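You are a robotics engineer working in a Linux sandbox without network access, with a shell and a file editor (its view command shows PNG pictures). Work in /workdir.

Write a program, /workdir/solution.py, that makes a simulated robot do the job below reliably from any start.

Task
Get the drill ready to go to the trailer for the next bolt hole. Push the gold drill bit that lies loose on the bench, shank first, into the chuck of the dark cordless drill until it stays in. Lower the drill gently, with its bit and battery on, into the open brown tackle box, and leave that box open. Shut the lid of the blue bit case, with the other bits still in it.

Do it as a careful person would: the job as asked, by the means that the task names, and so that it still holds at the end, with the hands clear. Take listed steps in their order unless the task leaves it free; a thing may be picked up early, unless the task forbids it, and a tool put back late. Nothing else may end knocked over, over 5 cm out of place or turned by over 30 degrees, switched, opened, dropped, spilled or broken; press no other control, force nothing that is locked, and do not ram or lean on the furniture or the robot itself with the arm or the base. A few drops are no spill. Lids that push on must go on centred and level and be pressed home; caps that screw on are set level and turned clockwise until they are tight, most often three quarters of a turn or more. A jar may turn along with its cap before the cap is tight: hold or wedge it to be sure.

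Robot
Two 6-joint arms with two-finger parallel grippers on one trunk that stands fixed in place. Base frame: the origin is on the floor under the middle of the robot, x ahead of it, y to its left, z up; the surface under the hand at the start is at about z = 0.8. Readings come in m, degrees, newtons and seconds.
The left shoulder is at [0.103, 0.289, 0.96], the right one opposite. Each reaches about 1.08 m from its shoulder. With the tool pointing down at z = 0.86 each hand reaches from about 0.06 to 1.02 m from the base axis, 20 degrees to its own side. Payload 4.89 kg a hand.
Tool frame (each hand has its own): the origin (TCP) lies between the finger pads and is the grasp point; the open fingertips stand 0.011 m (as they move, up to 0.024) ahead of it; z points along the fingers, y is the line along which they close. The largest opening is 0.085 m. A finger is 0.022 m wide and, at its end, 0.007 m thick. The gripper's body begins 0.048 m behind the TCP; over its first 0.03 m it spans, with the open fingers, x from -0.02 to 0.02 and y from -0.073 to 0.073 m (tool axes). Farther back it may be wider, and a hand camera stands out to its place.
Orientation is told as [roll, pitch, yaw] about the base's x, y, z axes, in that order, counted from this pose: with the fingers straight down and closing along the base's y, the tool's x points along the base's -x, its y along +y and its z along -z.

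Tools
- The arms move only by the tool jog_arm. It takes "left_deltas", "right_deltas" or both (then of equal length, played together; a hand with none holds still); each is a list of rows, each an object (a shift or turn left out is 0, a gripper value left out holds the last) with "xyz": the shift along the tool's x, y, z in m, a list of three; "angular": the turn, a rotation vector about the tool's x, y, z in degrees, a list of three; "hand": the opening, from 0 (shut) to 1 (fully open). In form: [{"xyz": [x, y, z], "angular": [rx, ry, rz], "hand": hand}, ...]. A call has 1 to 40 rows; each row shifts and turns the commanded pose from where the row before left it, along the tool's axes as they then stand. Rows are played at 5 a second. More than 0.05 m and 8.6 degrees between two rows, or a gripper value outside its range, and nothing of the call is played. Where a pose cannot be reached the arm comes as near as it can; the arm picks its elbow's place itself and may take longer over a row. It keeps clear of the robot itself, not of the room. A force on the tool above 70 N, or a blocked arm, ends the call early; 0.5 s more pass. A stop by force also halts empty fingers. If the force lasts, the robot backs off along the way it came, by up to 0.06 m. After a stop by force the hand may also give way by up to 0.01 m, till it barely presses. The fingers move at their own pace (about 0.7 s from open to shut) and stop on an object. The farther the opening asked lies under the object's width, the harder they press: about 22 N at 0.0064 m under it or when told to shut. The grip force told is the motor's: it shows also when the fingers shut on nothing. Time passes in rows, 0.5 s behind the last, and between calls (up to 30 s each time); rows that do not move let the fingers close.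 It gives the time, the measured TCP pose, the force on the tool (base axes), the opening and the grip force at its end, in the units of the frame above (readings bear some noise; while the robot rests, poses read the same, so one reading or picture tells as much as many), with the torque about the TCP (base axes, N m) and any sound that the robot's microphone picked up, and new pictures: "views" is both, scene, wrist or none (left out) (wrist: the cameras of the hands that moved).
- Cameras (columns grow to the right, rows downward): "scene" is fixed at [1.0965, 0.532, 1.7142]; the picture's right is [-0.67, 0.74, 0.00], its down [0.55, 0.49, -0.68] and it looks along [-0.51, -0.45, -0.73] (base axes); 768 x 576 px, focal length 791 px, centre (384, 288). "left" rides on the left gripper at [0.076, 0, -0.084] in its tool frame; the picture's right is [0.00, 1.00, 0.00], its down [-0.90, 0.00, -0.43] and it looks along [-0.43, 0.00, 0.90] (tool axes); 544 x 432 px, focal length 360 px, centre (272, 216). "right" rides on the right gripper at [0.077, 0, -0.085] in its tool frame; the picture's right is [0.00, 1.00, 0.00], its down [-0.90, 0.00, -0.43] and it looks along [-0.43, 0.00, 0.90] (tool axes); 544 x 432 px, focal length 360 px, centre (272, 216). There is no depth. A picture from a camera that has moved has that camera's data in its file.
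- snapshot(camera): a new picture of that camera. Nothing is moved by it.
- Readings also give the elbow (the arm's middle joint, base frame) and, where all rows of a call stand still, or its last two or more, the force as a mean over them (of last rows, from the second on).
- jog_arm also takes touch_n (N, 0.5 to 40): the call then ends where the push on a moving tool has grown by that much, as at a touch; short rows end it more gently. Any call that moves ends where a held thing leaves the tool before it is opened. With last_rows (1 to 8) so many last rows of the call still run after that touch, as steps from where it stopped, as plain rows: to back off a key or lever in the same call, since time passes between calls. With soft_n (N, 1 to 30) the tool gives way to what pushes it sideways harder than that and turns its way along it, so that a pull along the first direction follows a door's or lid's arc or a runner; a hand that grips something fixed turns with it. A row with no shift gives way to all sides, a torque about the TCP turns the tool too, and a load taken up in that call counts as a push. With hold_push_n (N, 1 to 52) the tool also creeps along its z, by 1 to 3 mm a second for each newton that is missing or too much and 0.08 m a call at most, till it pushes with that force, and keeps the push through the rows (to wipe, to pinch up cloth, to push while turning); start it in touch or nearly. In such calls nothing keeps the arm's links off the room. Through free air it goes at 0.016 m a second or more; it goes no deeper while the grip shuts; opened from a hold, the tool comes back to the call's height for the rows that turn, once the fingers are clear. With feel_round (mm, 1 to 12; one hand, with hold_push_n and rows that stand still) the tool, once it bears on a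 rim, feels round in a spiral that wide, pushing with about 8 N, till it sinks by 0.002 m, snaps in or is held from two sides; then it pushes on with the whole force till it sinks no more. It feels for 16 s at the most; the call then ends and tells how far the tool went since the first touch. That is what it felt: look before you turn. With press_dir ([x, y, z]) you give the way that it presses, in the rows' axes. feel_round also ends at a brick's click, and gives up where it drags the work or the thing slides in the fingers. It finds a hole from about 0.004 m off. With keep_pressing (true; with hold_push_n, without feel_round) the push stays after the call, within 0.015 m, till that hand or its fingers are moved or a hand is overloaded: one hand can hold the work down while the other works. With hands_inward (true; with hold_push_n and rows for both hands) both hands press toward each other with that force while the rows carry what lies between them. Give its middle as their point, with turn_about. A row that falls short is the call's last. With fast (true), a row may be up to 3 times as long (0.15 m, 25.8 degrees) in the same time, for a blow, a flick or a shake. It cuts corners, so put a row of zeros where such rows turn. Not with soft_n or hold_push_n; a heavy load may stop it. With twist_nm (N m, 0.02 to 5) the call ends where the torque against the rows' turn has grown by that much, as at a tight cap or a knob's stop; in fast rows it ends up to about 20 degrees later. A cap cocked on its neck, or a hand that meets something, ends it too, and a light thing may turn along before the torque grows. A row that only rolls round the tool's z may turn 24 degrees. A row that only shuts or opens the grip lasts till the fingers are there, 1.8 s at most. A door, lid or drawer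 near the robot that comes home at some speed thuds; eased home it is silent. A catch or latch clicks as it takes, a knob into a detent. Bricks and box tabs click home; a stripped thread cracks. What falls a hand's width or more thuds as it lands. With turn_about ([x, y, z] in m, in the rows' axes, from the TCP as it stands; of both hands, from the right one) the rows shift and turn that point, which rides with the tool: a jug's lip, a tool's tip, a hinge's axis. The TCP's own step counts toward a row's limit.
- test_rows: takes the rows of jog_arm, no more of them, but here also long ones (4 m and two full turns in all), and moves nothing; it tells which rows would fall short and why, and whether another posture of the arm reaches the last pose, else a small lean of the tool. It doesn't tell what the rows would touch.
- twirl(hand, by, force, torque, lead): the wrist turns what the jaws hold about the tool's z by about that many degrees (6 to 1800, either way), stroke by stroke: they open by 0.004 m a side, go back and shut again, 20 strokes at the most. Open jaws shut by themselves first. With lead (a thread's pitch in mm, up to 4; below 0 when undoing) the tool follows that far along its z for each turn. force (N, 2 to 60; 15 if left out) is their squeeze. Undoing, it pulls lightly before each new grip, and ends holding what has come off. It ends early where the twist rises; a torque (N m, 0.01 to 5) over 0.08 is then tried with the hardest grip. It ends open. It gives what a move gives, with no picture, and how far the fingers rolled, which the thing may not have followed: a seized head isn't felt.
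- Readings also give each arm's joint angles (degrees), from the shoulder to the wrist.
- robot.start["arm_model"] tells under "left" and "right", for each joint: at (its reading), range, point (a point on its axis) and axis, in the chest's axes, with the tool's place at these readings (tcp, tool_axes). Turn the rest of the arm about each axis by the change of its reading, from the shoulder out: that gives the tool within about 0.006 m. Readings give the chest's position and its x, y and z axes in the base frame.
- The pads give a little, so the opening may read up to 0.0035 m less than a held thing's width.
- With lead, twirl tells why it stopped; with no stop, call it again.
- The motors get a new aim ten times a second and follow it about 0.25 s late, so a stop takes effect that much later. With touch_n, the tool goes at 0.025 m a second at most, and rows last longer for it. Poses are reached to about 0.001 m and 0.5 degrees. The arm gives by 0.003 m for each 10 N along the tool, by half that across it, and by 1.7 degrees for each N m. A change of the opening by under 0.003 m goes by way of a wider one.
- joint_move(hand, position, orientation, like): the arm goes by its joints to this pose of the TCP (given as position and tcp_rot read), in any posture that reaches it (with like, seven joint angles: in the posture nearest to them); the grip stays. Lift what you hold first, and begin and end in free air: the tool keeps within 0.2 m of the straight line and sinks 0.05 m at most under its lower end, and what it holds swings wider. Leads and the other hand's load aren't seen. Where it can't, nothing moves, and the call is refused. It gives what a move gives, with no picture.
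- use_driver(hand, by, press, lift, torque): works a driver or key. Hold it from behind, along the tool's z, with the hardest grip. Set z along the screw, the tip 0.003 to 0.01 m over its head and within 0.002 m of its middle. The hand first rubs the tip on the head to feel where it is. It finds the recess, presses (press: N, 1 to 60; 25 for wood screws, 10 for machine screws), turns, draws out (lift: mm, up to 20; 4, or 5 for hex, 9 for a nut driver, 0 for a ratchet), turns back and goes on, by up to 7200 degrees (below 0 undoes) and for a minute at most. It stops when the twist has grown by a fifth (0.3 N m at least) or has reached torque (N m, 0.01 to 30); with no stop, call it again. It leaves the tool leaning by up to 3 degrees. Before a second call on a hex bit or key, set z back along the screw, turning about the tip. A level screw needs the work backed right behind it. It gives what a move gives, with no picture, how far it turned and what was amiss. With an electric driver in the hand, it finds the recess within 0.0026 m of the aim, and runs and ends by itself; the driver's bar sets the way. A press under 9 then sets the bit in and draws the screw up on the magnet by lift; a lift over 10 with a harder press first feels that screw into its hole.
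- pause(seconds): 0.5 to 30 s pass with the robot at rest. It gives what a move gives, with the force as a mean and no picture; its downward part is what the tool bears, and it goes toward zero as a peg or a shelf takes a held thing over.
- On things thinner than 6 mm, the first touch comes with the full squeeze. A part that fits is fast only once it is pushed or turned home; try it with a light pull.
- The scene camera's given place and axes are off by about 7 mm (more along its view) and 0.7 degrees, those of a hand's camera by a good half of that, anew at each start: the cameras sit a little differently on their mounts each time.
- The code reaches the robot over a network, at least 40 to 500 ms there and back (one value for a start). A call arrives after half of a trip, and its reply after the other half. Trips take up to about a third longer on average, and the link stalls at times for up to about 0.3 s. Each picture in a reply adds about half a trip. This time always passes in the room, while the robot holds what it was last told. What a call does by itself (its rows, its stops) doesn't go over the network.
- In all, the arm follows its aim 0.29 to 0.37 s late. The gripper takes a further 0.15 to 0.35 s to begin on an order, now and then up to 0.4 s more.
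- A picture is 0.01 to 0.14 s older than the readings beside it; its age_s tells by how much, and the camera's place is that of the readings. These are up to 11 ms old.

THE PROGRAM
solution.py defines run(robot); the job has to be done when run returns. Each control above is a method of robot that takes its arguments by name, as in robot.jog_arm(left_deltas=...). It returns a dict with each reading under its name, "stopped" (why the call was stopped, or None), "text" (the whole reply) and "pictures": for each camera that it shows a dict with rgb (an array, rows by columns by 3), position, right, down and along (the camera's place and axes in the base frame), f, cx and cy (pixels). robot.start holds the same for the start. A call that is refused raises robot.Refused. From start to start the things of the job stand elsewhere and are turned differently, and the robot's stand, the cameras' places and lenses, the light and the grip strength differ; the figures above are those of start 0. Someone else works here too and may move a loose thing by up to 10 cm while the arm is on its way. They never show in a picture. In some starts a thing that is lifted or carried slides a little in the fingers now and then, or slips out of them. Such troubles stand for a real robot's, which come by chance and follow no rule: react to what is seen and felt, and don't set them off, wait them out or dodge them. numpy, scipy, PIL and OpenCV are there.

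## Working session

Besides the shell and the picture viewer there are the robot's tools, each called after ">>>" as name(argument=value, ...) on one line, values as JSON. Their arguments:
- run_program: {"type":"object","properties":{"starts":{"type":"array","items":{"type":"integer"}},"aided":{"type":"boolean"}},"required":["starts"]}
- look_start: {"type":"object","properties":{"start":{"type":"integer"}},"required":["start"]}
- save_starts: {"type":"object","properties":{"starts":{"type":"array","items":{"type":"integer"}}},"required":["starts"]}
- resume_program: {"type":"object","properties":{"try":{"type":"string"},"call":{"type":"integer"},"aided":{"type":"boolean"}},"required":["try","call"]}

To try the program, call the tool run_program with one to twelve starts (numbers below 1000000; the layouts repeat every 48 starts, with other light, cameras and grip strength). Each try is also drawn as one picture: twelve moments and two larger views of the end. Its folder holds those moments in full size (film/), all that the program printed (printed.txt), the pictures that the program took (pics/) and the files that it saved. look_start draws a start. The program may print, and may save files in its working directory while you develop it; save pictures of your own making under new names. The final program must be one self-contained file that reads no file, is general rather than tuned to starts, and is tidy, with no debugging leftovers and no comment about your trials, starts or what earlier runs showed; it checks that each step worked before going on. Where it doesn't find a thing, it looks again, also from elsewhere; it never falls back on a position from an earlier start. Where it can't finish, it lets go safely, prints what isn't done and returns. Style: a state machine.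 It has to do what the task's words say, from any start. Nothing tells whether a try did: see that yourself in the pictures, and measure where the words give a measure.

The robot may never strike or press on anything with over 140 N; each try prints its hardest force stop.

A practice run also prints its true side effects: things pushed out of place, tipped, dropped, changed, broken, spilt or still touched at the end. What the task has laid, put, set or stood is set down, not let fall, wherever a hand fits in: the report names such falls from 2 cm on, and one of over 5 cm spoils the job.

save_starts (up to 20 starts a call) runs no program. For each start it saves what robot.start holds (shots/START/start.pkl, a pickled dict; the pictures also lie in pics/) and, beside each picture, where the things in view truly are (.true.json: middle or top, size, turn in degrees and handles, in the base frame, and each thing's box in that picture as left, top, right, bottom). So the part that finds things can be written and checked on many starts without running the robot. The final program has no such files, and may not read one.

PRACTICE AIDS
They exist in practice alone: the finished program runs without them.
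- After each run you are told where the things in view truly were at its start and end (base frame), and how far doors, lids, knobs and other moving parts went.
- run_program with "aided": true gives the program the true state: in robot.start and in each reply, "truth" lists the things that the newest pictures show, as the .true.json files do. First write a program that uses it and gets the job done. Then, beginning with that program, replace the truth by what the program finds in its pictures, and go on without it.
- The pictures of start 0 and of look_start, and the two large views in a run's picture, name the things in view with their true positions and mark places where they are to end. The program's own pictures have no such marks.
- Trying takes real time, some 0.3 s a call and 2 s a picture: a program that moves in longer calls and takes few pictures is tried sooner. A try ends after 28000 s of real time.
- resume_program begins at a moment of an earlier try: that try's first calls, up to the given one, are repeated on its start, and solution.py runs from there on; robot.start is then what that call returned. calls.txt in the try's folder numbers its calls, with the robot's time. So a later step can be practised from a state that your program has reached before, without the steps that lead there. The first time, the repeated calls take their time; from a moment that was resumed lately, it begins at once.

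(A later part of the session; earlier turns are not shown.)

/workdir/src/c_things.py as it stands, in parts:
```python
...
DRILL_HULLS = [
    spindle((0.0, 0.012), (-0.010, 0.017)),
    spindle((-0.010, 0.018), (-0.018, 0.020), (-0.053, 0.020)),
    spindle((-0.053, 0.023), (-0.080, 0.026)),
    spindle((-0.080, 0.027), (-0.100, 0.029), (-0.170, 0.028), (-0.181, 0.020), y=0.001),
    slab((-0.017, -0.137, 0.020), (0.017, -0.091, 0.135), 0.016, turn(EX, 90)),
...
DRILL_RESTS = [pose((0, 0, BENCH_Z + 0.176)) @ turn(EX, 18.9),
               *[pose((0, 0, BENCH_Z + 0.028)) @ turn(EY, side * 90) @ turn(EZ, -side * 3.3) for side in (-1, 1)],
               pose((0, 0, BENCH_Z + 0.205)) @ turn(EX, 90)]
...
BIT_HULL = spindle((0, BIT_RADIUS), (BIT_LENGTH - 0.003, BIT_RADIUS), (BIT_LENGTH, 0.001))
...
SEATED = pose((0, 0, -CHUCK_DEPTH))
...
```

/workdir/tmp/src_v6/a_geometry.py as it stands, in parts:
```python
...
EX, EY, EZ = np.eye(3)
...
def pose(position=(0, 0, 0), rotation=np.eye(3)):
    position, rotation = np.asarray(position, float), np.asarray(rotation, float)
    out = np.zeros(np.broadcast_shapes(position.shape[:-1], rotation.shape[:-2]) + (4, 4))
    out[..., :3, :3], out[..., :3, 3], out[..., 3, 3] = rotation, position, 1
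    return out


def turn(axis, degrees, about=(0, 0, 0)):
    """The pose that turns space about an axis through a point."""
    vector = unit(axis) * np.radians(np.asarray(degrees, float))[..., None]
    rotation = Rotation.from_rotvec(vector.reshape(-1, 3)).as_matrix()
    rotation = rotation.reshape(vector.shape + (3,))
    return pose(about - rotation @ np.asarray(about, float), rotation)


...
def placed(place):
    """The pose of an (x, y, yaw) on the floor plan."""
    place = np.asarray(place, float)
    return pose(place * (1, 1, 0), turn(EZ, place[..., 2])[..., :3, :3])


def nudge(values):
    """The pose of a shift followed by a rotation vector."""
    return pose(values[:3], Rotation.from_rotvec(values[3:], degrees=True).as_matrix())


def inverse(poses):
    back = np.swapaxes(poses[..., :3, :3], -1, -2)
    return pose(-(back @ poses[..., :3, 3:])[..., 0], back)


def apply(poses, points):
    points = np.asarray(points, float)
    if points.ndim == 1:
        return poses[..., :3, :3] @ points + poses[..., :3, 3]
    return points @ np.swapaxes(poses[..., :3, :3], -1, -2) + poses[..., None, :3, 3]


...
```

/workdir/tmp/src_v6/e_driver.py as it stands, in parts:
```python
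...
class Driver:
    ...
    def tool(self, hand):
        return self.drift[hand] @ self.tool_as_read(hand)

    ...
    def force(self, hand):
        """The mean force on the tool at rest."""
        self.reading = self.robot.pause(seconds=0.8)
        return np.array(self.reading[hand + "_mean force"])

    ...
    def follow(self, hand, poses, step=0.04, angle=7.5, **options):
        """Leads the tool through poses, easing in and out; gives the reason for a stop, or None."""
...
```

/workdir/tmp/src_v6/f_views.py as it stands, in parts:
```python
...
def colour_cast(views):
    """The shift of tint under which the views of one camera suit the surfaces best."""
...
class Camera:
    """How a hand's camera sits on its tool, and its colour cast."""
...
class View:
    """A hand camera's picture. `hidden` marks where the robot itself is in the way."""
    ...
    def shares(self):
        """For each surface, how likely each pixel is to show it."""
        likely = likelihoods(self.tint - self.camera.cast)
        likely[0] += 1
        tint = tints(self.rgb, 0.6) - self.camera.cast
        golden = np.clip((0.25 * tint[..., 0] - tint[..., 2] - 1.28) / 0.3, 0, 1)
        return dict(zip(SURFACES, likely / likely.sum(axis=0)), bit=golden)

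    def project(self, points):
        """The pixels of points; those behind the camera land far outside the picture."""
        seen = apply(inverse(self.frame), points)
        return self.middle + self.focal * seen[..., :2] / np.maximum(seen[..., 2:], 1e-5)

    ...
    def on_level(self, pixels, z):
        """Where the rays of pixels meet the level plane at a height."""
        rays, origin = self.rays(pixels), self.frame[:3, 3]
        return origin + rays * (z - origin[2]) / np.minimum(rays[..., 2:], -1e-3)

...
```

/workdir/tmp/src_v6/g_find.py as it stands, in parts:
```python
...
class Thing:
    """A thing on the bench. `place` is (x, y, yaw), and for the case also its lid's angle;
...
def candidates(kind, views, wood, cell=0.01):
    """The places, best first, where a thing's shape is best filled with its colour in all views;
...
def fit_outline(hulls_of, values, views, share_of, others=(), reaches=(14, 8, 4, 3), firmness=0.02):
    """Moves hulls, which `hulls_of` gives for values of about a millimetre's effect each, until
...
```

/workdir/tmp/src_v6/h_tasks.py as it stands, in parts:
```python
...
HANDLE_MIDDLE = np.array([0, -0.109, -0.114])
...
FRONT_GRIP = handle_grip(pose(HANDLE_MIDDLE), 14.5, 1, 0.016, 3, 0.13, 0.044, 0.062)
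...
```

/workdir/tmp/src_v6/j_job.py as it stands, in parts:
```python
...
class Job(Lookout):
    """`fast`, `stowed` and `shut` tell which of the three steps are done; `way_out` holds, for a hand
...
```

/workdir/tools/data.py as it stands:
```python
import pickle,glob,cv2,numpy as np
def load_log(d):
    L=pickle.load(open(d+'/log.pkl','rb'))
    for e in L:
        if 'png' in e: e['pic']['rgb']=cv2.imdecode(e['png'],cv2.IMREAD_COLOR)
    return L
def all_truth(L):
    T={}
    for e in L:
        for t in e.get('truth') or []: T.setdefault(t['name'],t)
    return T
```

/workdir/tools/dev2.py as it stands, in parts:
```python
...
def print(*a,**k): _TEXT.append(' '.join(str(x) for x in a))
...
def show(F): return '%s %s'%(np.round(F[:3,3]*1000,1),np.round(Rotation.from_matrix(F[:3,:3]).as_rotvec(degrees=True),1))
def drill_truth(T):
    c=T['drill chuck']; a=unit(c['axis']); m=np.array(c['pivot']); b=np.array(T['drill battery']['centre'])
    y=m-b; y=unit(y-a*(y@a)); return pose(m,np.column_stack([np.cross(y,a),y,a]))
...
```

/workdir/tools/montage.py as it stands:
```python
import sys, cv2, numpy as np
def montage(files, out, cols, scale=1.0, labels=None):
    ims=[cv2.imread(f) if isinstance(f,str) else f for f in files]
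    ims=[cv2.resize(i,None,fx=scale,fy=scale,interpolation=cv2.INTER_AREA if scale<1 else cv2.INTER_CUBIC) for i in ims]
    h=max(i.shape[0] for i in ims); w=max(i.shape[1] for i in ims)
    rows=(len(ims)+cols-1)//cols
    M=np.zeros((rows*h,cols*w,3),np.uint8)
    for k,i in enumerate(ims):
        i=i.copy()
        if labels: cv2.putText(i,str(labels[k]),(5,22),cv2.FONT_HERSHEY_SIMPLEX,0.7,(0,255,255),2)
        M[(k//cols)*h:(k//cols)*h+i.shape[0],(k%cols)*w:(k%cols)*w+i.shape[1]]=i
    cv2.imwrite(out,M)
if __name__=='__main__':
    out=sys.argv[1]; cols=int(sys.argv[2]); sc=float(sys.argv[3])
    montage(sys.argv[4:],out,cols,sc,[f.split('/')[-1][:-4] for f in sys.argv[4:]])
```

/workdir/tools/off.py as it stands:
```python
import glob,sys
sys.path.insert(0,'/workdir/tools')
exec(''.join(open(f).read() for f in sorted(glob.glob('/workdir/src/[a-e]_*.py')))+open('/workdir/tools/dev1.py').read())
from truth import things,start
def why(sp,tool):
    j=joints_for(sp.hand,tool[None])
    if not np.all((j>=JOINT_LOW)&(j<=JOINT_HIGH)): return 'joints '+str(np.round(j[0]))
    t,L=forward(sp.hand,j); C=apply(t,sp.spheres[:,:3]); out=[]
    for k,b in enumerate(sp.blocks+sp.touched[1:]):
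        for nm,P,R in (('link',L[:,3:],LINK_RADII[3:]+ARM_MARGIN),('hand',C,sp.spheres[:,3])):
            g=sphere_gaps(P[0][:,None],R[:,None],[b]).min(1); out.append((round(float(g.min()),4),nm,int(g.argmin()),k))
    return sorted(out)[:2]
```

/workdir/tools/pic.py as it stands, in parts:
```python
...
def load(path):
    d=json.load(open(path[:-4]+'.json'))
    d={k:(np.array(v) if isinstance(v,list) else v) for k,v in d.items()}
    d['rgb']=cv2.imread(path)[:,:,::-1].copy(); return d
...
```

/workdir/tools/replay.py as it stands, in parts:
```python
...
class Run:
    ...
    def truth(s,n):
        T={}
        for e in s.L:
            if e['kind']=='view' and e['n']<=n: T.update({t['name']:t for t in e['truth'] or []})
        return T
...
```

>>> run_program(starts=[637083,418521], aided=true)

```text
start 637083: the program ran to its end; ended at 752 s after 360 calls; force stops 0; side effects: none; picture: runs/049_start637083/film.png
truly, at the start (base frame, m): drill chuck middle [0.529, 0.133, 0.948], turned to -0.0 degrees (shut 0.0, open 360.0); black cordless drill middle [0.553, 0.157, 0.86], turned 136.0 degrees; tackle box top [0.776, -0.133, 0.804], turned 139.0 degrees; blue bit case lid middle [0.702, 0.387, 0.888], turned to 112.0 degrees (shut 0.0, open 112.0); tackle box lid middle [0.669, -0.04, 1.136], turned to 98.0 degrees (shut 0.0, open 98.0); drill battery middle [0.64, 0.249, 0.864], turned 136.0 degrees; drill trigger middle [0.552, 0.157, 0.886], slid to -0.0 (shut 0.0, open 0.008); drill clutch ring middle [0.521, 0.124, 0.913], turned to 0.0 degrees (shut 0.0, open 120.0); drill direction switch middle [0.532, 0.143, 0.873], slid to 0.005 (shut -0.005, open 0.005); brown tackle box middle [0.773, -0.13, 0.895],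 turned 139.0 degrees; thickest drill bit middle [0.736, 0.274, 0.809], turned -135.0 degrees
truly, at the end (base frame, m): drill chuck middle [0.778, -0.055, 0.952], turned to -0.0 degrees (shut 0.0, open 360.0); black cordless drill middle [0.775, -0.089, 0.864], turned -5.0 degrees; tackle box top [0.776, -0.133, 0.804], turned 139.0 degrees; blue bit case lid middle [0.78, 0.309, 0.826], turned to -0.0 degrees (shut 0.0, open 112.0)
truly, parts that move: drill chuck turns from 0 (shut) to 360 (open) degrees: -0 at the start, -0 to 0.1 on the way, -0 at the end; blue bit case lid turns from 0 (shut) to 112 (open) degrees: 112 at the start, -0 to 112 on the way, -0 at the end; tackle box lid turns from 0 (shut) to 98 (open) degrees: 98 at the start, 98 to 98 on the way, 98 at the end; drill trigger slides from 0 (shut) to 8 (open) mm: -0 at the start, -0 to -0 on the way, -0 at the end; drill clutch ring turns from 0 (shut) to 120 (open) degrees: 0 at the start, 0 to 0 on the way, 0 at the end; drill direction switch slides from -5 (shut) to 5 (open) mm: 5 at the start, 5 to 5 on the way, 5 at the end; drill speed switch slides from 0 (shut) to 10 (open) mm: 0 at the start, 0 to 0 on the way, 0 at the end; blue bit case latch slides from 0 (shut) to 22 (open) mm: 0 at the start, 0 to 0 on the way, 0 at the end
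The job is done. / calls 360 setbacks 0 t 752

start 418521: the program ran to its end; ended at 744 s after 337 calls; force stops 0; side effects: none; picture: runs/049_start418521/film.png
truly, at the start (base frame, m): drill chuck middle [0.484, 0.163, 0.948], turned to -0.0 degrees (shut 0.0, open 360.0); black cordless drill middle [0.483, 0.129, 0.86], turned -1.0 degrees; blue bit case lid middle [0.667, 0.352, 0.888], turned to 112.0 degrees (shut 0.0, open 112.0); tackle box lid middle [0.665, -0.105, 1.136], turned to 98.0 degrees (shut 0.0, open 98.0); drill speed switch middle [0.485, 0.22, 0.891], slid to 0.0 (shut 0.0, open 0.01); drill clutch ring middle [0.484, 0.175, 0.913], turned to 0.0 degrees (shut 0.0, open 120.0); drill direction switch middle [0.489, 0.153, 0.873], slid to 0.005 (shut -0.005, open 0.005); drill battery middle [0.482, 0.002, 0.864], turned -1.0 degrees; brown tackle box middle [0.793, -0.157, 0.895], turned 158.0 degrees; thickest drill bit middle [0.701, 0.238, 0.809], turned -135.0 degrees; thick drill bit middle [0.724, 0.255, 0.808], turned -135.0 degrees; large drill bit middle [0.434, -0.01, 0.805], turned -135.0 degrees; blue bit case middle [0.74, 0.278, 0.811], turned -135.0 degrees; medium drill bit middle [0.75, 0.269, 0.807], turned -135.0 degrees; thin drill bit middle [0.772, 0.286, 0.806], turned -135.0 degrees; thinnest drill bit middle [0.795, 0.302, 0.806], turned -135.0 degrees
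truly, at the end (base frame, m): drill chuck middle [0.771, -0.084, 0.952], turned to -0.2 degrees (shut 0.0, open 360.0); black cordless drill middle [0.779, -0.117, 0.864], turned 14.0 degrees; blue bit case lid middle [0.745, 0.274, 0.826], turned to -0.0 degrees (shut 0.0, open 112.0)
truly, parts that move: drill chuck turns from 0 (shut) to 360 (open) degrees: -0 at the start, -0.2 to -0 on the way, -0.2 at the end; blue bit case lid turns from 0 (shut) to 112 (open) degrees: 112 at the start, -0 to 112 on the way, -0 at the end; tackle box lid turns from 0 (shut) to 98 (open) degrees: 98 at the start, 98 to 98 on the way, 98 at the end; drill speed switch slides from 0 (shut) to 10 (open) mm: 0 at the start, 0 to 0 on the way, 0 at the end; drill clutch ring turns from 0 (shut) to 120 (open) degrees: 0 at the start, 0 to 0 on the way, 0 at the end; drill direction switch slides from -5 (shut) to 5 (open) mm: 5 at the start, 5 to 5 on the way, 5 at the end; drill trigger slides from 0 (shut) to 8 (open) mm: -0 at the start, -0 to -0 on the way, -0 at the end; blue bit case latch slides from 0 (shut) to 22 (open) mm: 0 at the start, 0 to 0 on the way, 0 at the end
The job is done. / calls 337 setbacks 0 t 744
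```

```bash
cd /workdir && awk '$2>425 && $2<1010 {printf "%s:%s%s ", $1,$2,substr($4,1,1)}' runs/048_start637083/calls.txt; echo; cat tools/mkx.sh; cat tmp/x8.py | head -40; ls runs/048_start637083/pics | tr '\n' ' ' | cut -c1-1500
```

```text
204:426.3j 205:429.0j 206:430.3p 207:436.9j 208:440.7j 209:444.3j 210:448.6j 211:452.1j 212:456.9j 213:457.9p 214:458.0s 215:461.2j 216:464.7j 217:468.2j 218:471.2j 219:472.4j 220:473.7p 221:476.8j 222:479.9j 223:483.4j 224:486.9j 225:487.9p 226:488.0s 227:490.5j 228:492.9j 229:494.0p 230:494.0s 231:496.8j 232:499.5j 233:500.5p 234:500.6s 235:503.4j 236:506.9j 237:511.0j 238:515.1j 239:518.9j 240:522.4j 241:525.7j 242:528.8j 243:532.0j 244:535.5j 245:536.6p 246:536.6s 247:539.5j 248:540.6j 249:542.0p 250:544.7j 251:545.7j 252:546.8p 253:546.8s 254:550.0j 255:552.3j 256:553.4p 257:553.4s 258:556.2j 259:558.8j 260:559.9p 261:559.9s 262:562.7j 263:565.4j 264:574.0j 265:576.7j 266:577.8p 267:577.8s 268:580.6j 269:581.8j 270:583.1p 271:585.8j 272:586.9p 273:586.9s 274:589.5j 275:591.7j 276:592.8p 277:592.8s 278:595.6j 279:598.3j 280:599.4p 281:599.4s 282:602.3j 283:605.0j 284:610.0j 285:618.6j 286:622.9j 287:624.0j 288:625.0p 289:625.0s 290:627.9j 291:629.0j 292:630.4p 293:633.0j 294:634.1p 295:634.1s 296:636.6j 297:638.8j 298:639.9p 299:639.9s 300:642.7j 301:645.4j 302:646.4p 303:646.5s 304:649.4j 305:652.0j 306:665.6j 307:666.6j 308:667.7p 309:667.7s 310:670.4j 311:671.5j 312:672.9p 313:675.3j 314:676.4p 315:676.4s 316:678.8j 317:681.0j 318:682.0p 319:682.1s 320:684.9j 321:687.6j 322:688.6p 323:688.7s 324:691.5j 325:694.2j 326:697.8j 327:705.5j 328:708.1j 329:709.2p 330:709.2s 331:712.0j 332:713.2j 333:714.5p 334:717.0j 335:718.0p 336:718.1s 337:720.5j 338:722.8j 339:723.8p 340:723.9s 341:726.6j 342:729.3j 343:730.4p 344:730.4s 345:733.2j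 346:735.9j 347:747.5j 348:750.4j 349:753.2j 350:754.4p 351:754.4s 352:757.2j 353:758.4j 354:759.7p 355:762.2j 356:763.2j 357:764.3p 358:764.4s 359:766.8j 360:769.0j 361:770.1p 362:770.1s 363:772.9j 364:775.6j 365:776.6p 366:776.7s 367:779.6j 368:782.3j 369:792.8j 370:795.4j 371:796.5p 372:796.5s 373:799.2j 374:800.4j 375:801.7p 376:804.2j 377:805.2p 378:805.3s 379:807.7j 380:810.0j 381:811.0p 382:811.1s 383:813.9j 384:816.6j 385:817.6p 386:817.7s 387:820.5j 388:823.2j 389:834.0j 390:837.4j 391:838.5p 392:838.5s 393:841.2j 394:842.4j 395:843.7p 396:846.2j 397:847.2p 398:847.3s 399:849.7j 400:852.0j 401:853.3p 402:853.3s 403:856.1j 404:858.8j 405:859.8p 406:859.9s 407:862.7j 408:865.4j 409:876.8j 410:880.4j 411:883.5j 412:886.4j 413:889.9j 414:892.1j 415:893.2p 416:893.2s 417:895.8j 418:896.9j 419:898.3p 420:900.7j 421:901.8p 422:901.8s 423:904.2j 424:906.5j 425:907.5p 426:907.6s 427:910.4j 428:913.0j 429:914.1p 430:914.1s 431:917.0j 432:919.7j 433:930.9j 434:935.1j 435:936.2j 436:937.2p 437:937.3s 438:939.9j 439:941.0j 440:942.4p 441:944.8j 442:945.9j 443:946.9p 444:947.0s 445:949.4j 446:951.6j 447:952.7p 448:952.8s 449:955.5j 450:958.2j 451:959.2p 452:959.3s 453:962.1j 454:964.8j 455:977.4j 456:981.5j 457:982.6p 458:982.6s 459:985.2j 460:986.4j 461:987.7p 462:990.2j 463:991.3p 464:991.3s 465:993.7j 466:996.0j 467:997.0p 468:997.1s 469:999.9j 470:1002.5j 471:1003.6p 472:1003.6s 473:1006.5j 474:1009.2j 
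#!/bin/bash
# builds an experiment: all sources + helpers + the given file (which defines run)
cd /workdir
{ cat src/[a-z]_*.py; sed -n '/^np.set_printoptions/,/^class Tap/p' tools/dev2.py | grep -v '^class Tap'; echo "def truth(r): return {t['name']:t for t in r['truth']}"; cat "$1"; } > solution.py
python -c "import ast;ast.parse(open('solution.py').read())"
def run(robot):
    j=Job(robot); h='left'
    j.scene=Scene(wood=Thing('wood',(0.2739,0.0509,44.9856)),box=Thing('box',(0.761,-0.234,178.0)),case=Thing('case',(0.7592,0.2572,-44.38,112.218)),drill=Thing('drill',(0.6389,-0.0795,116.7253),1))
    def angle():
        return truth(robot.snapshot(camera='right')).get('tackle box lid',{}).get('now')
    def model_gap(a):
        lid=j.scene.box.frame@pose((0.127,0,BOX_RIM+0.015))@turn(EY,a)
        L=forward(h,joints_for(h,j.tool(h)[None]))[1][0]
        g=sphere_gaps(L[:,None],LINK_RADII[:,None],[block((-0.26,-0.147,-0.012),(0,0.147,-0.002),lid)]).min(1)
        return g.min(),g.argmin()
    a=98.0
    for k,q in [(36,[-37.9,37.2,53.8,15.1,121.7,141.6]),(36,[-37.7,32.2,62.5,44.0,88.3,49.8]),(35,[-37.5,28.1,72.2,79.0,87.5,-84.5]),(26,[-49.1,47.6,51.5,106.6,85.0,112.8])]:
        tool=forward(h,np.array([q]))[0][0]; n=-(j.scene.box.frame@BOX_LID)[:3,2]
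        if not j.travel(h,tool): print('no way'); continue
        for want in (0.03,0.02,0.012,0.006,0.0,-0.005):
            j.follow(h,[pose((model_gap(a)[0]-want)*n)@j.tool(h)],step=0.003)
            b=angle()
            if b is not None and b<a-0.15: a=b; break
        print(k,'lid',b,'model gap at rest against it %.1f mm, sphere %d'%(model_gap(a)[0]*1000,model_gap(a)[1]))
        j.follow(h,[tool],step=0.01)
000_left.json 000_left.png 000_right.json 000_right.png 000_scene.json 000_scene.png 013_left.json 013_left.png 018_left.json 018_left.png 023_left.json 023_left.png 028_right.json 028_right.png 033_right.json 033_right.png 038_right.json 038_right.png 049_left.json 049_left.png 051_right.json 051_right.png 067_right.json 067_right.png 086_left.json 086_left.png 090_left.json 090_left.png 095_left.json 095_left.png 100_right.json 100_right.png 104_right.json 104_right.png 109_right.json 109_right.png 120_right.json 120_right.png 122_left.json 122_left.png 126_right.json 126_right.png 137_right.json 137_right.png 139_left.json 139_left.png 144_left.json 144_left.png 147_left.json 147_left.png 196_left.json 196_left.png 201_left.json 201_left.png 205_left.json 205_left.png 209_right.json 209_right.png 214_right.json 214_right.png 218_right.json 218_right.png 231_right.json 231_right.png 233_left.json 233_left.png 251_left.json 251_left.png 264_left.json 264_left.png 269_left.json 269_left.png 273_left.json 273_left.png 286_left.json 286_left.png 294_left.json 294_left.png 298_left.json 298_left.png 302_left.json 302_left.png 309_left.json 309_left.png 315_left.json 315_left.png 319_left.json 319_left.png 323_left.json 323_left.png 332_left.json 332_left.png 338_left.json 338_left.png 342_left.json 342_left.png 347_left.json 347_left.png 353_left.json 353_left.png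 359_left.json 359_left.png 364_left.json 364_left.png 368_left.json 368_left.png 375_left.json 375_left.png 382_left
```

```bash
cd /workdir && cat > tmp/x9.py <<'E'
def run(robot):
    j=Job(robot); h='right'; T={}
    def st(tag):
        r=j.reading; 
        print(tag,'t %.1f'%r['time_s'],'z %.4f'%j.tool(h)[2,3],'f',np.array(r[h+'_ft_force']),'mean',r.get(h+'_mean force'),'tq',np.array(r[h+'_torque']),'w',r[h+'_gripper_width'],'g',r[h+'_grip_force'],(r.get('stopped') or '')[:22])
    def held():
        T.update(truth(robot.snapshot(camera='scene')))
        if 'drill chuck' in T and 'drill battery' in T: print('   held',show(FRONT_GRIP.tool@inverse(j.tool(h))@drill_truth(T)))
    j.force(h); st('rest'); held()
    top=j.tool(h)
    for tn in (5,5,8,12):
        j.follow(h,[pose(-0.04*EZ)@top],step=0.005,angle=1.5,touch_n=tn); st('down %d'%tn)
        if tn==5: print(j.reading['text'][:700] if tn==5 and j.reading['stopped'] and not T.get('x') else ''); T['x']=1
        j.follow(h,[top],step=0.005,angle=1.5); st('  up')
    held()
    for k in range(8):
        j.reading=robot.pause(seconds=0.5); print(np.array(j.reading[h+'_ft_force']),end=' ')
E
tools/mkx.sh tmp/x9.py
```

```text
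(no output)
```

>>> resume_program(try="048_start637083", call=246, aided=true)

```text
start 637083: the program ran to its end; ended at 568 s after 19 calls; force stops 0; side effects: drill floor on the floor; drill floor battery on the floor; picture: runs/050_start637083/film.png
truly, at the start (base frame, m): drill chuck middle [0.529, 0.133, 0.948], turned to -0.0 degrees (shut 0.0, open 360.0); black cordless drill middle [0.553, 0.157, 0.86], turned 136.0 degrees; tackle box top [0.776, -0.133, 0.804], turned 139.0 degrees; blue bit case lid middle [0.702, 0.387, 0.888], turned to 112.0 degrees (shut 0.0, open 112.0); tackle box lid middle [0.669, -0.04, 1.136], turned to 98.0 degrees (shut 0.0, open 98.0); drill battery middle [0.64, 0.249, 0.864], turned 136.0 degrees; drill trigger middle [0.552, 0.157, 0.886], slid to -0.0 (shut 0.0, open 0.008); drill clutch ring middle [0.521, 0.124, 0.913], turned to 0.0 degrees (shut 0.0, open 120.0); drill direction switch middle [0.532, 0.143, 0.873], slid to 0.005 (shut -0.005, open 0.005); brown tackle box middle [0.773, -0.13, 0.895], turned 139.0 degrees; thickest drill bit middle [0.736, 0.274, 0.809], turned -135.0 degrees
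truly, at the end (base frame, m): drill chuck middle [0.416, -0.462, 0.028], turned to -7.6 degrees (shut 0.0, open 360.0); black cordless drill middle [0.401, -0.368, 0.032], turned -132.0 degrees; tackle box top [0.776, -0.133, 0.804], turned 139.0 degrees; blue bit case lid middle [0.702, 0.387, 0.888], turned to 112.0 degrees (shut 0.0, open 112.0); tackle box lid middle [0.669, -0.04, 1.136], turned to 98.0 degrees (shut 0.0, open 98.0); large drill bit middle [0.702, 0.235, 0.818], turned 113.0 degrees; thickest drill bit middle [0.736, 0.274, 0.809], turned -135.0 degrees; brown tackle box middle [0.773, -0.13, 0.895], turned 139.0 degrees; thick drill bit middle [0.759, 0.29, 0.808], turned -135.0 degrees; blue bit case latch middle [0.809, 0.226, 0.818], slid to 0.0 (shut 0.0, open 0.022)
truly, parts that move: drill chuck turns from 0 (shut) to 360 (open) degrees: -0 at the start, -9.5 to -0 on the way, -7.6 at the end; blue bit case lid turns from 0 (shut) to 112 (open) degrees: 112 at the start, 112 to 112 on the way, 112 at the end; tackle box lid turns from 0 (shut) to 98 (open) degrees: 98 at the start, 98 to 98 on the way, 98 at the end; drill trigger slides from 0 (shut) to 8 (open) mm: -0 at the start, -0 to -0 on the way, -0 at the end; drill clutch ring turns from 0 (shut) to 120 (open) degrees: 0 at the start, 0 to 0 on the way, 0 at the end; drill direction switch slides from -5 (shut) to 5 (open) mm: 5 at the start, 5 to 5 on the way, 5 at the end; blue bit case latch slides from 0 (shut) to 22 (open) mm: 0 at the start, 0 to 0 on the way, 0 at the end
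rest t 534.7 z 0.9368 f [0.5 0.8 0.3] mean [0.06, 0.29, 0.11] tq [0.02 0.   0.02] w 0.0001 g 20.7 
down 5 t 537.9 z 0.8974 f [ 0.9 -0.2  0. ] mean [-0.06, 0.08, -0.1] tq [ 0.02 -0.01  0.01] w 0.0001 g 19.5 

  up t 540.9 z 0.9365 f [ 0.3 -0.6  0.7] mean [0.06, -0.06, 0.34] tq [-0.01  0.01 -0.01] w 0.0001 g 20.1 
down 5 t 544.0 z 0.8964 f [ 0.   0.4 -0.5] mean [0.0, -0.16, -0.15] tq [-0.01  0.01  0.  ] w 0.0001 g 19.7 

  up t 547.1 z 0.9376 f [ 1.  -0.8  0.4] mean [-0.11, 0.01, 0.03] tq [0. 0. 0.] w 0.0001 g 19.4 
down 8 t 550.1 z 0.8959 f [ 0.1  0.2 -0.6] mean None tq [ 0.   -0.02  0.01] w 0.0001 g 19.5 
  up t 553.2 z 0.9373 f [0.  0.3 0.7] mean None tq [ 0.01  0.01 -0.01] w 0.0001 g 20.4 
down 12 t 556.2 z 0.8967 f [-0.2 -0.7 -0.1] mean [-0.3, 0.05, 0.31] tq [ 0.    0.   -0.01] w 0.0001 g 20.6 
  up t 559.3 z 0.9368 f [ 0.  -0.1 -0.7] mean [-0.07, 0.05, -0.15] tq [-0.02  0.    0.04] w 0.0001 g 19.7 
[ 0.1 -0.2 -0.5] [-0.1 -0.9  0.8] [ 0.  -0.3  0. ] [-0.4 -0.3  0.7] [-0.9  0.  -0.1] [-0.1  0.2  0.1] [-0.3 -0.2 -0.4] [ 0.3 -0.3  0.2]
```

View /workdir/runs/050_start637083/film.png

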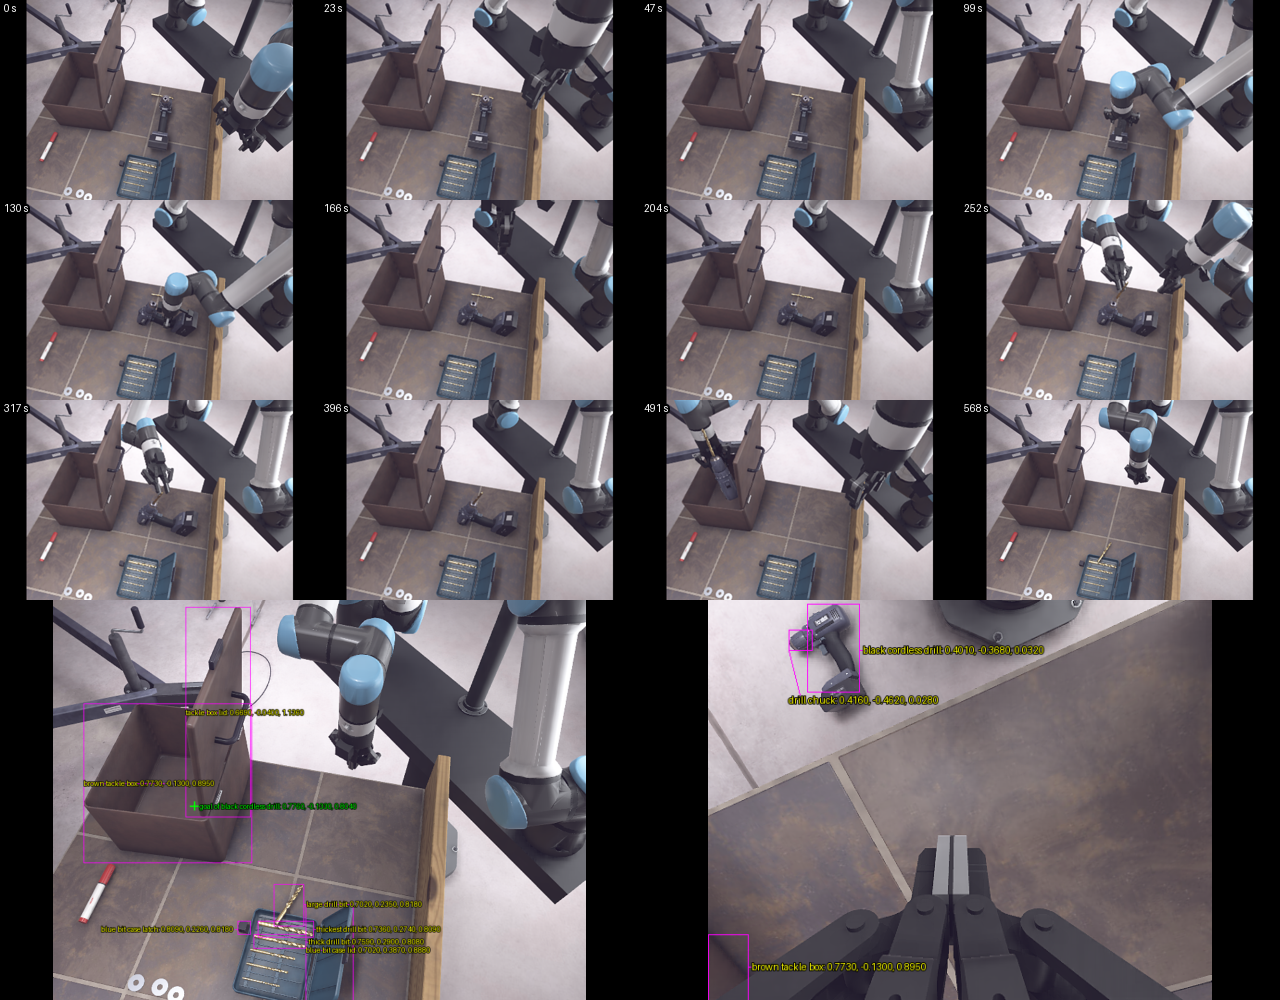

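```bash
cd /workdir && ls runs/050_start637083 runs/050_start637083/film; head -5 runs/050_start637083/calls.txt; wc -l runs/050_start637083/calls.txt; awk '$2>180 && $2<430 {printf "%s:%s%s ", $1,$2,substr($4,1,1)}' runs/048_start637083/calls.txt; echo; echo;  awk '$2>180 && $2<540 {printf "%s:%s%s ", $1,$2,substr($4,1,1)}' runs/050_start637083/calls.txt
```

```text
runs/050_start637083:
calls.txt
film
film.png
pics
printed.txt
solution.py

runs/050_start637083/film:
00_0s.png
01_23s.png
02_47s.png
03_99s.png
04_130s.png
05_166s.png
06_204s.png
07_252s.png
08_317s.png
09_396s.png
10_491s.png
11_568s.png
1 2.5 s jog_arm
2 3.5 s jog_arm
3 6.0 s jog_arm
4 7.0 s jog_arm
5 9.1 s jog_arm
265 runs/050_start637083/calls.txt
81:180.9j 82:181.9p 83:182.0s 84:184.8j 85:187.4j 86:188.5p 87:188.5s 88:191.4j 89:194.1j 90:203.8j 91:207.4j 92:209.9j 93:212.4j 94:214.9j 95:215.9p 96:216.0s 97:217.1p 98:217.1s 99:220.0j 100:223.1j 101:224.2p 102:224.2s 103:226.7j 104:227.7j 105:229.2j 106:232.2j 107:235.3j 108:239.7j 109:243.6j 110:244.6p 111:244.7s 112:245.8p 113:245.8s 114:248.9j 115:251.4j 116:252.4p 117:252.4s 118:255.9j 119:256.9p 120:257.0s 121:259.9j 122:262.6j 123:265.3j 124:266.3j 125:267.6j 126:272.6j 127:274.3j 128:275.9j 129:277.6j 130:279.2j 131:280.9j 132:282.5j 133:284.1j 134:285.8j 135:287.4j 136:289.9j 137:293.2j 138:296.7j 139:298.4j 140:301.5j 141:303.2j 142:304.8j 143:306.4j 144:308.1j 145:309.7j 146:311.4j 147:314.2j 148:315.9j 149:319.0j 150:322.7j 151:324.1j 152:325.8j 153:327.4j 154:329.1j 155:330.5j 156:334.0j 157:335.0j 158:337.6j 159:340.4j 160:343.0j 161:345.7j 162:348.4j 163:349.5p 164:349.5s 165:351.9j 166:354.2j 167:355.2p 168:355.3s 169:358.1j 170:360.8j 171:361.8p 172:361.9s 173:364.7j 174:367.4j 175:368.5p 176:368.5s 177:370.9j 178:373.2j 179:374.3p 180:374.3s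 181:377.1j 182:379.9j 183:380.9p 184:381.0s 185:383.9j 186:386.5j 187:389.1j 188:390.1j 189:394.4j 190:397.9j 191:400.4j 192:402.9j 193:405.4j 194:407.8j 195:408.9p 196:408.9s 197:410.0p 198:410.1s 199:413.8j 200:416.9j 201:420.4j 202:421.4j 203:423.6j 204:426.3j 205:429.0j 

81:181.0j 82:182.1p 83:182.1s 84:184.9j 85:187.6j 86:188.7p 87:188.7s 88:191.6j 89:194.3j 90:203.9j 91:207.6j 92:210.1j 93:212.5j 94:215.0j 95:216.0p 96:216.1s 97:217.2p 98:217.2s 99:220.1j 100:223.2j 101:224.3p 102:224.3s 103:226.8j 104:227.8j 105:229.2j 106:232.3j 107:235.4j 108:239.8j 109:243.7j 110:244.7p 111:244.7s 112:245.8p 113:245.9s 114:248.9j 115:251.4j 116:252.5p 117:252.5s 118:255.9j 119:257.0p 120:257.0s 121:259.9j 122:262.6j 123:265.3j 124:266.4j 125:267.6j 126:270.5j 127:272.1j 128:273.8j 129:275.5j 130:277.1j 131:278.7j 132:280.4j 133:282.0j 134:283.6j 135:285.3j 136:286.9j 137:290.2j 138:293.8j 139:295.4j 140:299.4j 141:301.1j 142:302.7j 143:304.4j 144:306.0j 145:307.6j 146:309.3j 147:312.1j 148:313.8j 149:316.9j 150:320.6j 151:322.0j 152:323.7j 153:325.3j 154:327.0j 155:328.4j 156:331.9j 157:332.9j 158:335.5j 159:338.2j 160:340.9j 161:343.6j 162:346.3j 163:347.3p 164:347.4s 165:349.8j 166:352.0j 167:353.1p 168:353.1s 169:355.9j 170:358.6j 171:359.7p 172:359.7s 173:362.6j 174:365.3j 175:366.4p 176:366.4s 177:368.8j 178:371.1j 179:372.1p 180:372.1s 181:375.0j 182:377.7j 183:378.8p 184:378.8s 185:381.7j 186:384.4j 187:386.9j 188:388.0j 189:392.1j 190:395.6j 191:398.0j 192:400.5j 193:403.0j 194:405.4j 195:406.5p 196:406.6s 197:407.7p 198:407.7s 199:411.4j 200:414.5j 201:417.9j 202:419.0j 203:420.6j 204:423.3j 205:426.0j 206:427.3p 207:433.9j 208:437.5j 209:441.8j 210:445.3j 211:449.0j 212:453.8j 213:454.9p 214:454.9s 215:458.2j 216:462.5j 217:465.9j 218:469.4j 219:470.9j 220:472.2p 221:475.3j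 222:478.4j 223:481.9j 224:485.3j 225:486.4p 226:486.4s 227:489.0j 228:491.2j 229:492.3p 230:492.4s 231:495.1j 232:497.8j 233:498.9p 234:498.9s 235:501.8j 236:505.3j 237:509.4j 238:513.5j 239:517.2j 240:520.7j 241:524.0j 242:527.1j 243:530.4j 244:532.2j 245:533.3p 246:533.3s 247:534.7p 248:534.8s 249:537.9j 
```

```bash
cd /workdir && ls runs/048_start637083/pics | grep png | tr '\n' ' ' | cut -c400-1400; python - <<'E'
import cv2,numpy as np
d='/workdir/runs/048_start637083/film/'
a=[cv2.imread(d+f) for f in ('06_519s.png','07_715s.png','08_884s.png')]
print(a[0].shape)
b=[cv2.resize(x[0:330,60:500] if i==0 else x[90:420,220:660],None,fx=1.2,fy=1.2) for i,x in enumerate(a)]
cv2.imwrite('/workdir/tmp/held.png',np.hstack(b))
E
```

```text
t.png 218_right.png 231_right.png 233_left.png 251_left.png 264_left.png 269_left.png 273_left.png 286_left.png 294_left.png 298_left.png 302_left.png 309_left.png 315_left.png 319_left.png 323_left.png 332_left.png 338_left.png 342_left.png 347_left.png 353_left.png 359_left.png 364_left.png 368_left.png 375_left.png 382_left.png 386_left.png 390_left.png 398_left.png 405_left.png 409_left.png 413_left.png 420_left.png 426_left.png 430_left.png 434_left.png 441_left.png 447_left.png 451_left.png 455_left.png 466_left.png 472_left.png 476_left.png 480_left.png 488_left.png 495_left.png 499_left.png 503_left.png 510_left.png 516_left.png 520_left.png 524_left.png 538_left.png 542_left.png 546_left.png 550_right.png 554_right.png 558_right.png 569_right.png 571_left.png 593_left.png 612_left.png 617_left.png 621_left.png 625_right.png 629_right.png 633_right.png 642_left.png 653_right.png 662_left.png 664_right.png 683_left.png 687_left.png 691_left.png 695_right.png 699_right.png 703_rig
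(400, 640, 3)Traceback (most recent call last):
  File "<stdin>", line 6, in <module>
    return _nx.concatenate(arrs, 1, dtype=dtype, casting=casting)
           ~~~~~~~~~~~~~~~^^^^^^^^^^^^^^^^^^^^^^^^^^^^^^^^^^^^^^^
ValueError: all the input array dimensions except for the concatenation axis must match exactly, but along dimension 0, the array at index 0 has size 396 and the array at index 1 has size 372
```

View /workdir/tmp/held.png

```text
The path /workdir/tmp/held.png does not exist. Please provide a valid path.
```

```bash
cd /workdir && python - <<'E'
import cv2,numpy as np
d='/workdir/runs/048_start637083/film/'
a=[cv2.imread(d+f) for f in ('06_519s.png','07_715s.png','08_884s.png')]
b=[cv2.resize(x[0:300,60:280] if i==0 else x[30:330,250:470],None,fx=1.7,fy=1.7,interpolation=cv2.INTER_CUBIC) for i,x in enumerate(a)]
cv2.imwrite('/workdir/tmp/held.png',(255*(np.hstack(b)/255.)**0.7).astype(np.uint8))
E
python tools/montage.py tmp/m.png 4 0.7 runs/048_start637083/pics/{233,251,269,273}_left.png runs/048_start637083/pics/{309,332,353,375}_left.png
```

```text
(no output)
```

View /workdir/tmp/held.png

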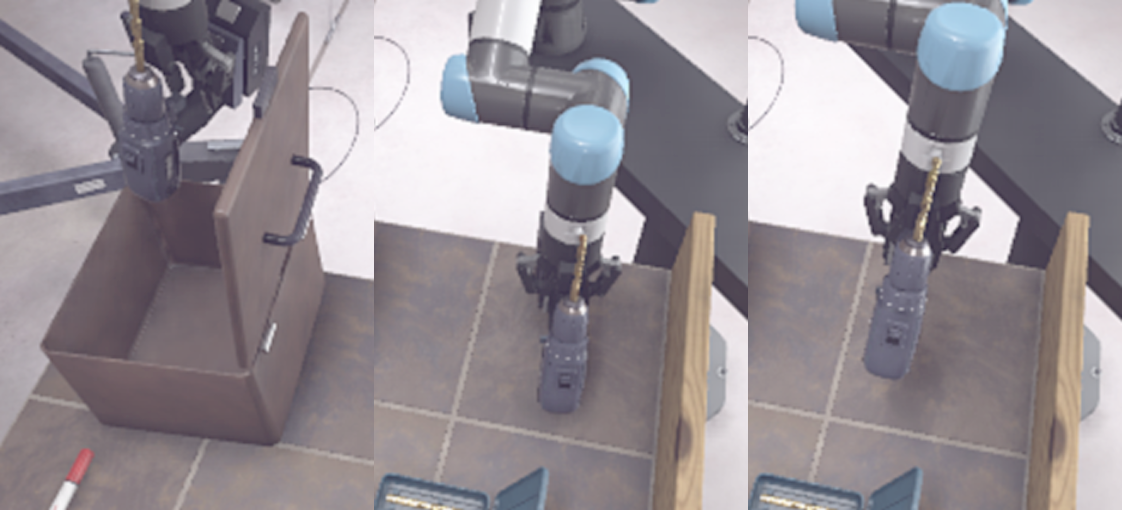

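View /workdir/tmp/m.png

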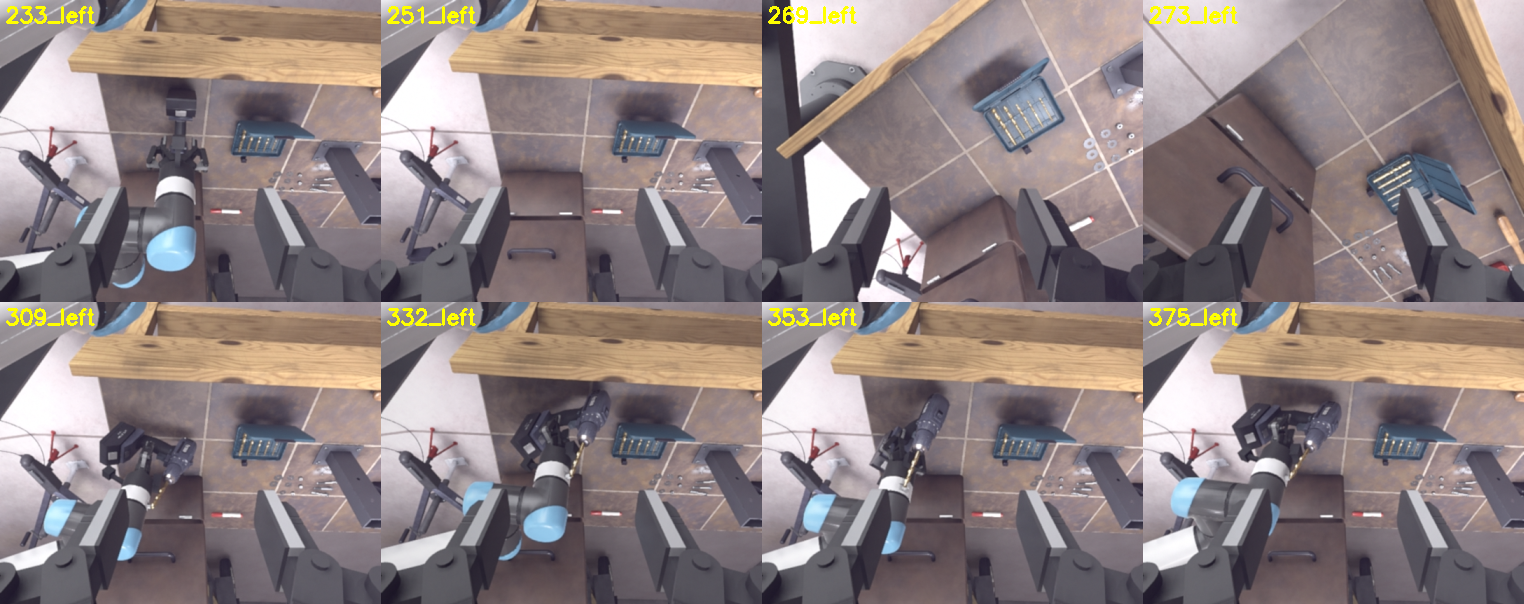

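```bash
cd /workdir && cat tools/vt.py | head -30; cat runs/048_start637083/pics/309_left.json | head -c 600; cat > tmp/f1.py <<'E'
exec(open('/workdir/tools/vt.py').read())
import json
d='/workdir/runs/048_start637083/pics/'
cam=Camera()
def V(n):
    j=json.load(open(d+'%d_left.json'%n)); j['rgb']=cv2.imread(d+'%d_left.png'%n)[...,::-1].copy()
    return View(cam,j,0.085,[])
for ns in ([309,315,319,323],[332,338,342,347],[375,382,386,390]):
    vs=[V(n) for n in ns]; cam.cast=colour_cast(vs)
    c=candidates('drill',vs,Thing('wood',(0.2739+0.0,0.0509+0.07,45)))
    best=[]
    for t in c[:3]:
      for yaw in range(0,360,30):
        for up in (0.05,):
          F0=pose(up*EZ)@placed((*apply(t.frame,HANDLE_MIDDLE)[:2],yaw))@pose(-apply(DRILL_RESTS[0],HANDLE_MIDDLE)*(1,1,0))@DRILL_RESTS[0]
          fr=lambda v:F0@pose(HANDLE_MIDDLE)@nudge(np.asarray(v)*(0.001,0.001,0.001,0.4,0.4,0.4))@pose(-HANDLE_MIDDLE)
          v,s=fit_outline(lambda v:[apply(fr(v),h) for h in DRILL_HULLS],np.zeros(6),vs,lambda w:w.shares['drill'],reaches=(25,20,14,8,4,3))
          best.append((s,fr(v)))
    best.sort(key=lambda p:-p[0])
    for s,F in best[:3]:
        pts=[apply(F,h)[:,2].min()-0.8 for h in DRILL_HULLS]
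        print(ns[0],'%.2f'%s,'handle',apply(F,HANDLE_MIDDLE).round(3),'axis z %.2f'%F[2,2],'pitch %.1f'%np.degrees(np.arctan2(F[2,1],F[2,2])),'roll %.1f'%np.degrees(np.arcsin(F[2,0])),'lowest head %.3f batt %.3f'%(pts[3],pts[-1]))
print(apply(DRILL_RESTS[0],HANDLE_MIDDLE))
E
time python tmp/f1.py
```

```text
exec(open('/workdir/tools/off.py').read())
from data import *
from montage import montage
np.set_printoptions(precision=2,suppress=True,linewidth=160)
def true_world(T):
    W={}
    B=T.get('tackle box')
    if B: W['box']=placed([*B['top'][:2],B['yaw']])
    L=T['blue bit case lid']; W['case']=placed([*L['pivot'][:2],np.degrees(np.arctan2(L['axis'][0],-L['axis'][1]))]); W['lid']=L['now']
    W['bench']=np.array([L['pivot'][0]-0.7262+0.241,L['pivot'][1]-0.2922+0.087,45])
    c=T['drill chuck']; a=unit(c['axis']); m=np.array(c['pivot']); D=T['black cordless drill']
    if a[2]>0.5: W['drill']=placed([m[0],m[1],np.degrees(np.arctan2(a[0],-a[1]))])@DRILL_RESTS[0]
    else:
        y=m-np.array(D['centre']); y=unit(y-a*(y@a)); side=np.sign(np.cross(y,a)[2]); R=DRILL_RESTS[1 if side>0 else 2]; W['drill']=placed([m[0],m[1],np.degrees(np.arctan2(a[1],a[0])-np.arctan2(R[1,2],R[0,2]))])@R
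    if 'large drill bit' in T: b=T['large drill bit']; W['bit']=(np.array(b['centre']),b['yaw'])
    return W
exec(''.join(open(f).read() for f in sorted(glob.glob('/workdir/src/[f-h]_*.py'))))
def views_of(L):
    cams={h:Camera() for h in HANDS}; V=[]
    for e in L:
        c=e['camera']
        if c=='scene': continue
        o=HANDS[c=='left']; v=View(cams[c],e['pic'],e['opening'][c],arm_hulls(o,e['tools'][o],e['opening'][o])); v.hand=c; v.e=e; V.append(v)
    return V,cams
def true_things(W):
    yaw=lambda F:np.degrees(np.arctan2(F[1,0],F[0,0])); P=lambda F:(F[0,3],F[1,3],yaw(F))
    r=0 if W['drill'][2,2]>0.5 else 1 if W['drill'][2,0]>0 else 2
    T={'wood':Thing('wood',tuple(W['bench'])),'case':Thing('case',P(W['case'])+(W['lid'],)),'drill':Thing('drill',P(W['drill']@inverse(DRILL_RESTS[r])),r)}
    if 'box' in W: T['box']=Thing('box',P(W['box']))
    return T
{"position": [0.228, 0.5073, 1.4381], "right": [0.6754, 0.7374, 0.002], "down": [0.5375, -0.4942, 0.6832], "along": [0.5048, -0.4605, -0.7302], "f": 359.6, "cx": 272.0, "cy": 216.0, "age_s": 0.022}309 0.69 handle [ 0.84 -0.57  0.92] axis z 0.95 pitch 18.7 roll 0.2 lowest head 0.083 batt 0.085
309 0.66 handle [ 0.79 -0.61  0.91] axis z 0.99 pitch 2.7 roll 8.4 lowest head 0.042 batt 0.094
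309 0.65 handle [ 0.84 -0.57  0.91] axis z 0.98 pitch 11.2 roll 0.7 lowest head 0.057 batt 0.084
332 0.70 handle [ 0.84 -0.55  0.94] axis z 0.95 pitch 17.9 roll 1.1 lowest head 0.099 batt 0.103
332 0.64 handle [ 0.84 -0.55  0.94] axis z 0.95 pitch 18.7 roll 3.5 lowest head 0.100 batt 0.100
332 0.62 handle [ 0.78 -0.58  0.92] axis z 0.99 pitch 1.3 roll 7.4 lowest head 0.054 batt 0.111
375 0.70 handle [ 0.85 -0.57  0.92] axis z 0.95 pitch 18.5 roll 1.0 lowest head 0.089 batt 0.090
375 0.68 handle [ 0.85 -0.56  0.9 ] axis z 1.00 pitch 4.7 roll 3.1 lowest head 0.041 batt 0.089
375 0.68 handle [ 0.84 -0.56  0.93] axis z 0.95 pitch 18.0 roll -0.3 lowest head 0.090 batt 0.094
[ 0.   -0.07  0.83]
real	0m40.649s
user	0m40.396s
sys	0m0.320s
```

```bash
cd /workdir && cat > tmp/f1.py <<'E'
exec(open('/workdir/tools/vt.py').read())
import json
d='/workdir/runs/048_start637083/pics/'
cam=Camera()
def V(n):
    j=json.load(open(d+'%d_left.json'%n)); j['rgb']=cv2.imread(d+'%d_left.png'%n)[...,::-1].copy()
    return View(cam,j,0.085,[])
ims=[]
for ns,px in (([309,315,319,323],(205,200)),([375,382,386,390],(200,165))):
    vs=[V(n) for n in ns]; cam.cast=colour_cast(vs)
    p=vs[0].on_level(np.array([px],float),0.89)[0]; best=[]
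    for yaw in range(0,360,20):
        for pit in (0,-12):
          F0=pose(0.06*EZ)@placed((*p[:2],yaw))@pose(-apply(DRILL_RESTS[0],HANDLE_MIDDLE)*(1,1,0))@DRILL_RESTS[0]@turn(EX,pit,HANDLE_MIDDLE)
          fr=lambda v:F0@pose(HANDLE_MIDDLE)@nudge(np.asarray(v)*(0.001,0.001,0.001,0.4,0.4,0.4))@pose(-HANDLE_MIDDLE)
          v,s=fit_outline(lambda v:[apply(fr(v),h) for h in DRILL_HULLS],np.zeros(6),vs,lambda w:w.shares['drill'],reaches=(14,14,8,8,4,3))
          best.append((s,fr(v)))
    best.sort(key=lambda p:-p[0])
    for s,F in best[:3]:
        pts=[apply(F,h)[:,2].min()-0.8 for h in DRILL_HULLS]
        print(ns[0],'%.2f'%s,'handle',(1000*apply(F,HANDLE_MIDDLE)).round(0),'pitch %.1f'%np.degrees(np.arctan2(F[2,1],F[2,2])),'roll %.1f'%np.degrees(np.arcsin(F[2,0])),'lowest head %.3f batt %.3f'%(pts[3],pts[-1]))
    F=best[0][1]
    for w in (vs[0],vs[3]):
        c=w.project(apply(F,HANDLE_MIDDLE)); x,y=np.clip((c-75).astype(int),0,w.size-150); im=cv2.resize((255*(w.rgb[y:y+150,x:x+150,::-1]/255.)**0.7).astype(np.uint8),None,fx=2.6,fy=2.6,interpolation=cv2.INTER_CUBIC)
        for h in DRILL_HULLS+[apply(SEATED,BIT_HULL)]: cv2.polylines(im,[cv2.convexHull(((w.project(apply(F,h))-(x,y)+0.5)*2.6).astype(np.int32))],True,(0,255,0),1)
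        ims.append(im)
cv2.imwrite('/workdir/tmp/m.png',np.hstack(ims))
print(1000*apply(DRILL_RESTS[0],HANDLE_MIDDLE))
E
python tmp/f1.py
```

```text
309 0.55 handle [509.  82. 867.] pitch 13.0 roll 11.8 lowest head 0.022 batt 0.037
309 0.54 handle [509.  82. 868.] pitch 13.4 roll 11.7 lowest head 0.023 batt 0.036
309 0.54 handle [511.  82. 867.] pitch 17.8 roll 4.4 lowest head 0.031 batt 0.033
375 0.54 handle [450. 143. 861.] pitch 19.2 roll 1.8 lowest head 0.027 batt 0.026
375 0.47 handle [441. 153. 881.] pitch 7.1 roll 5.0 lowest head 0.025 batt 0.064
375 0.47 handle [442. 154. 880.] pitch 8.0 roll 6.8 lowest head 0.026 batt 0.060
[  0.   -66.2  832.84]
```

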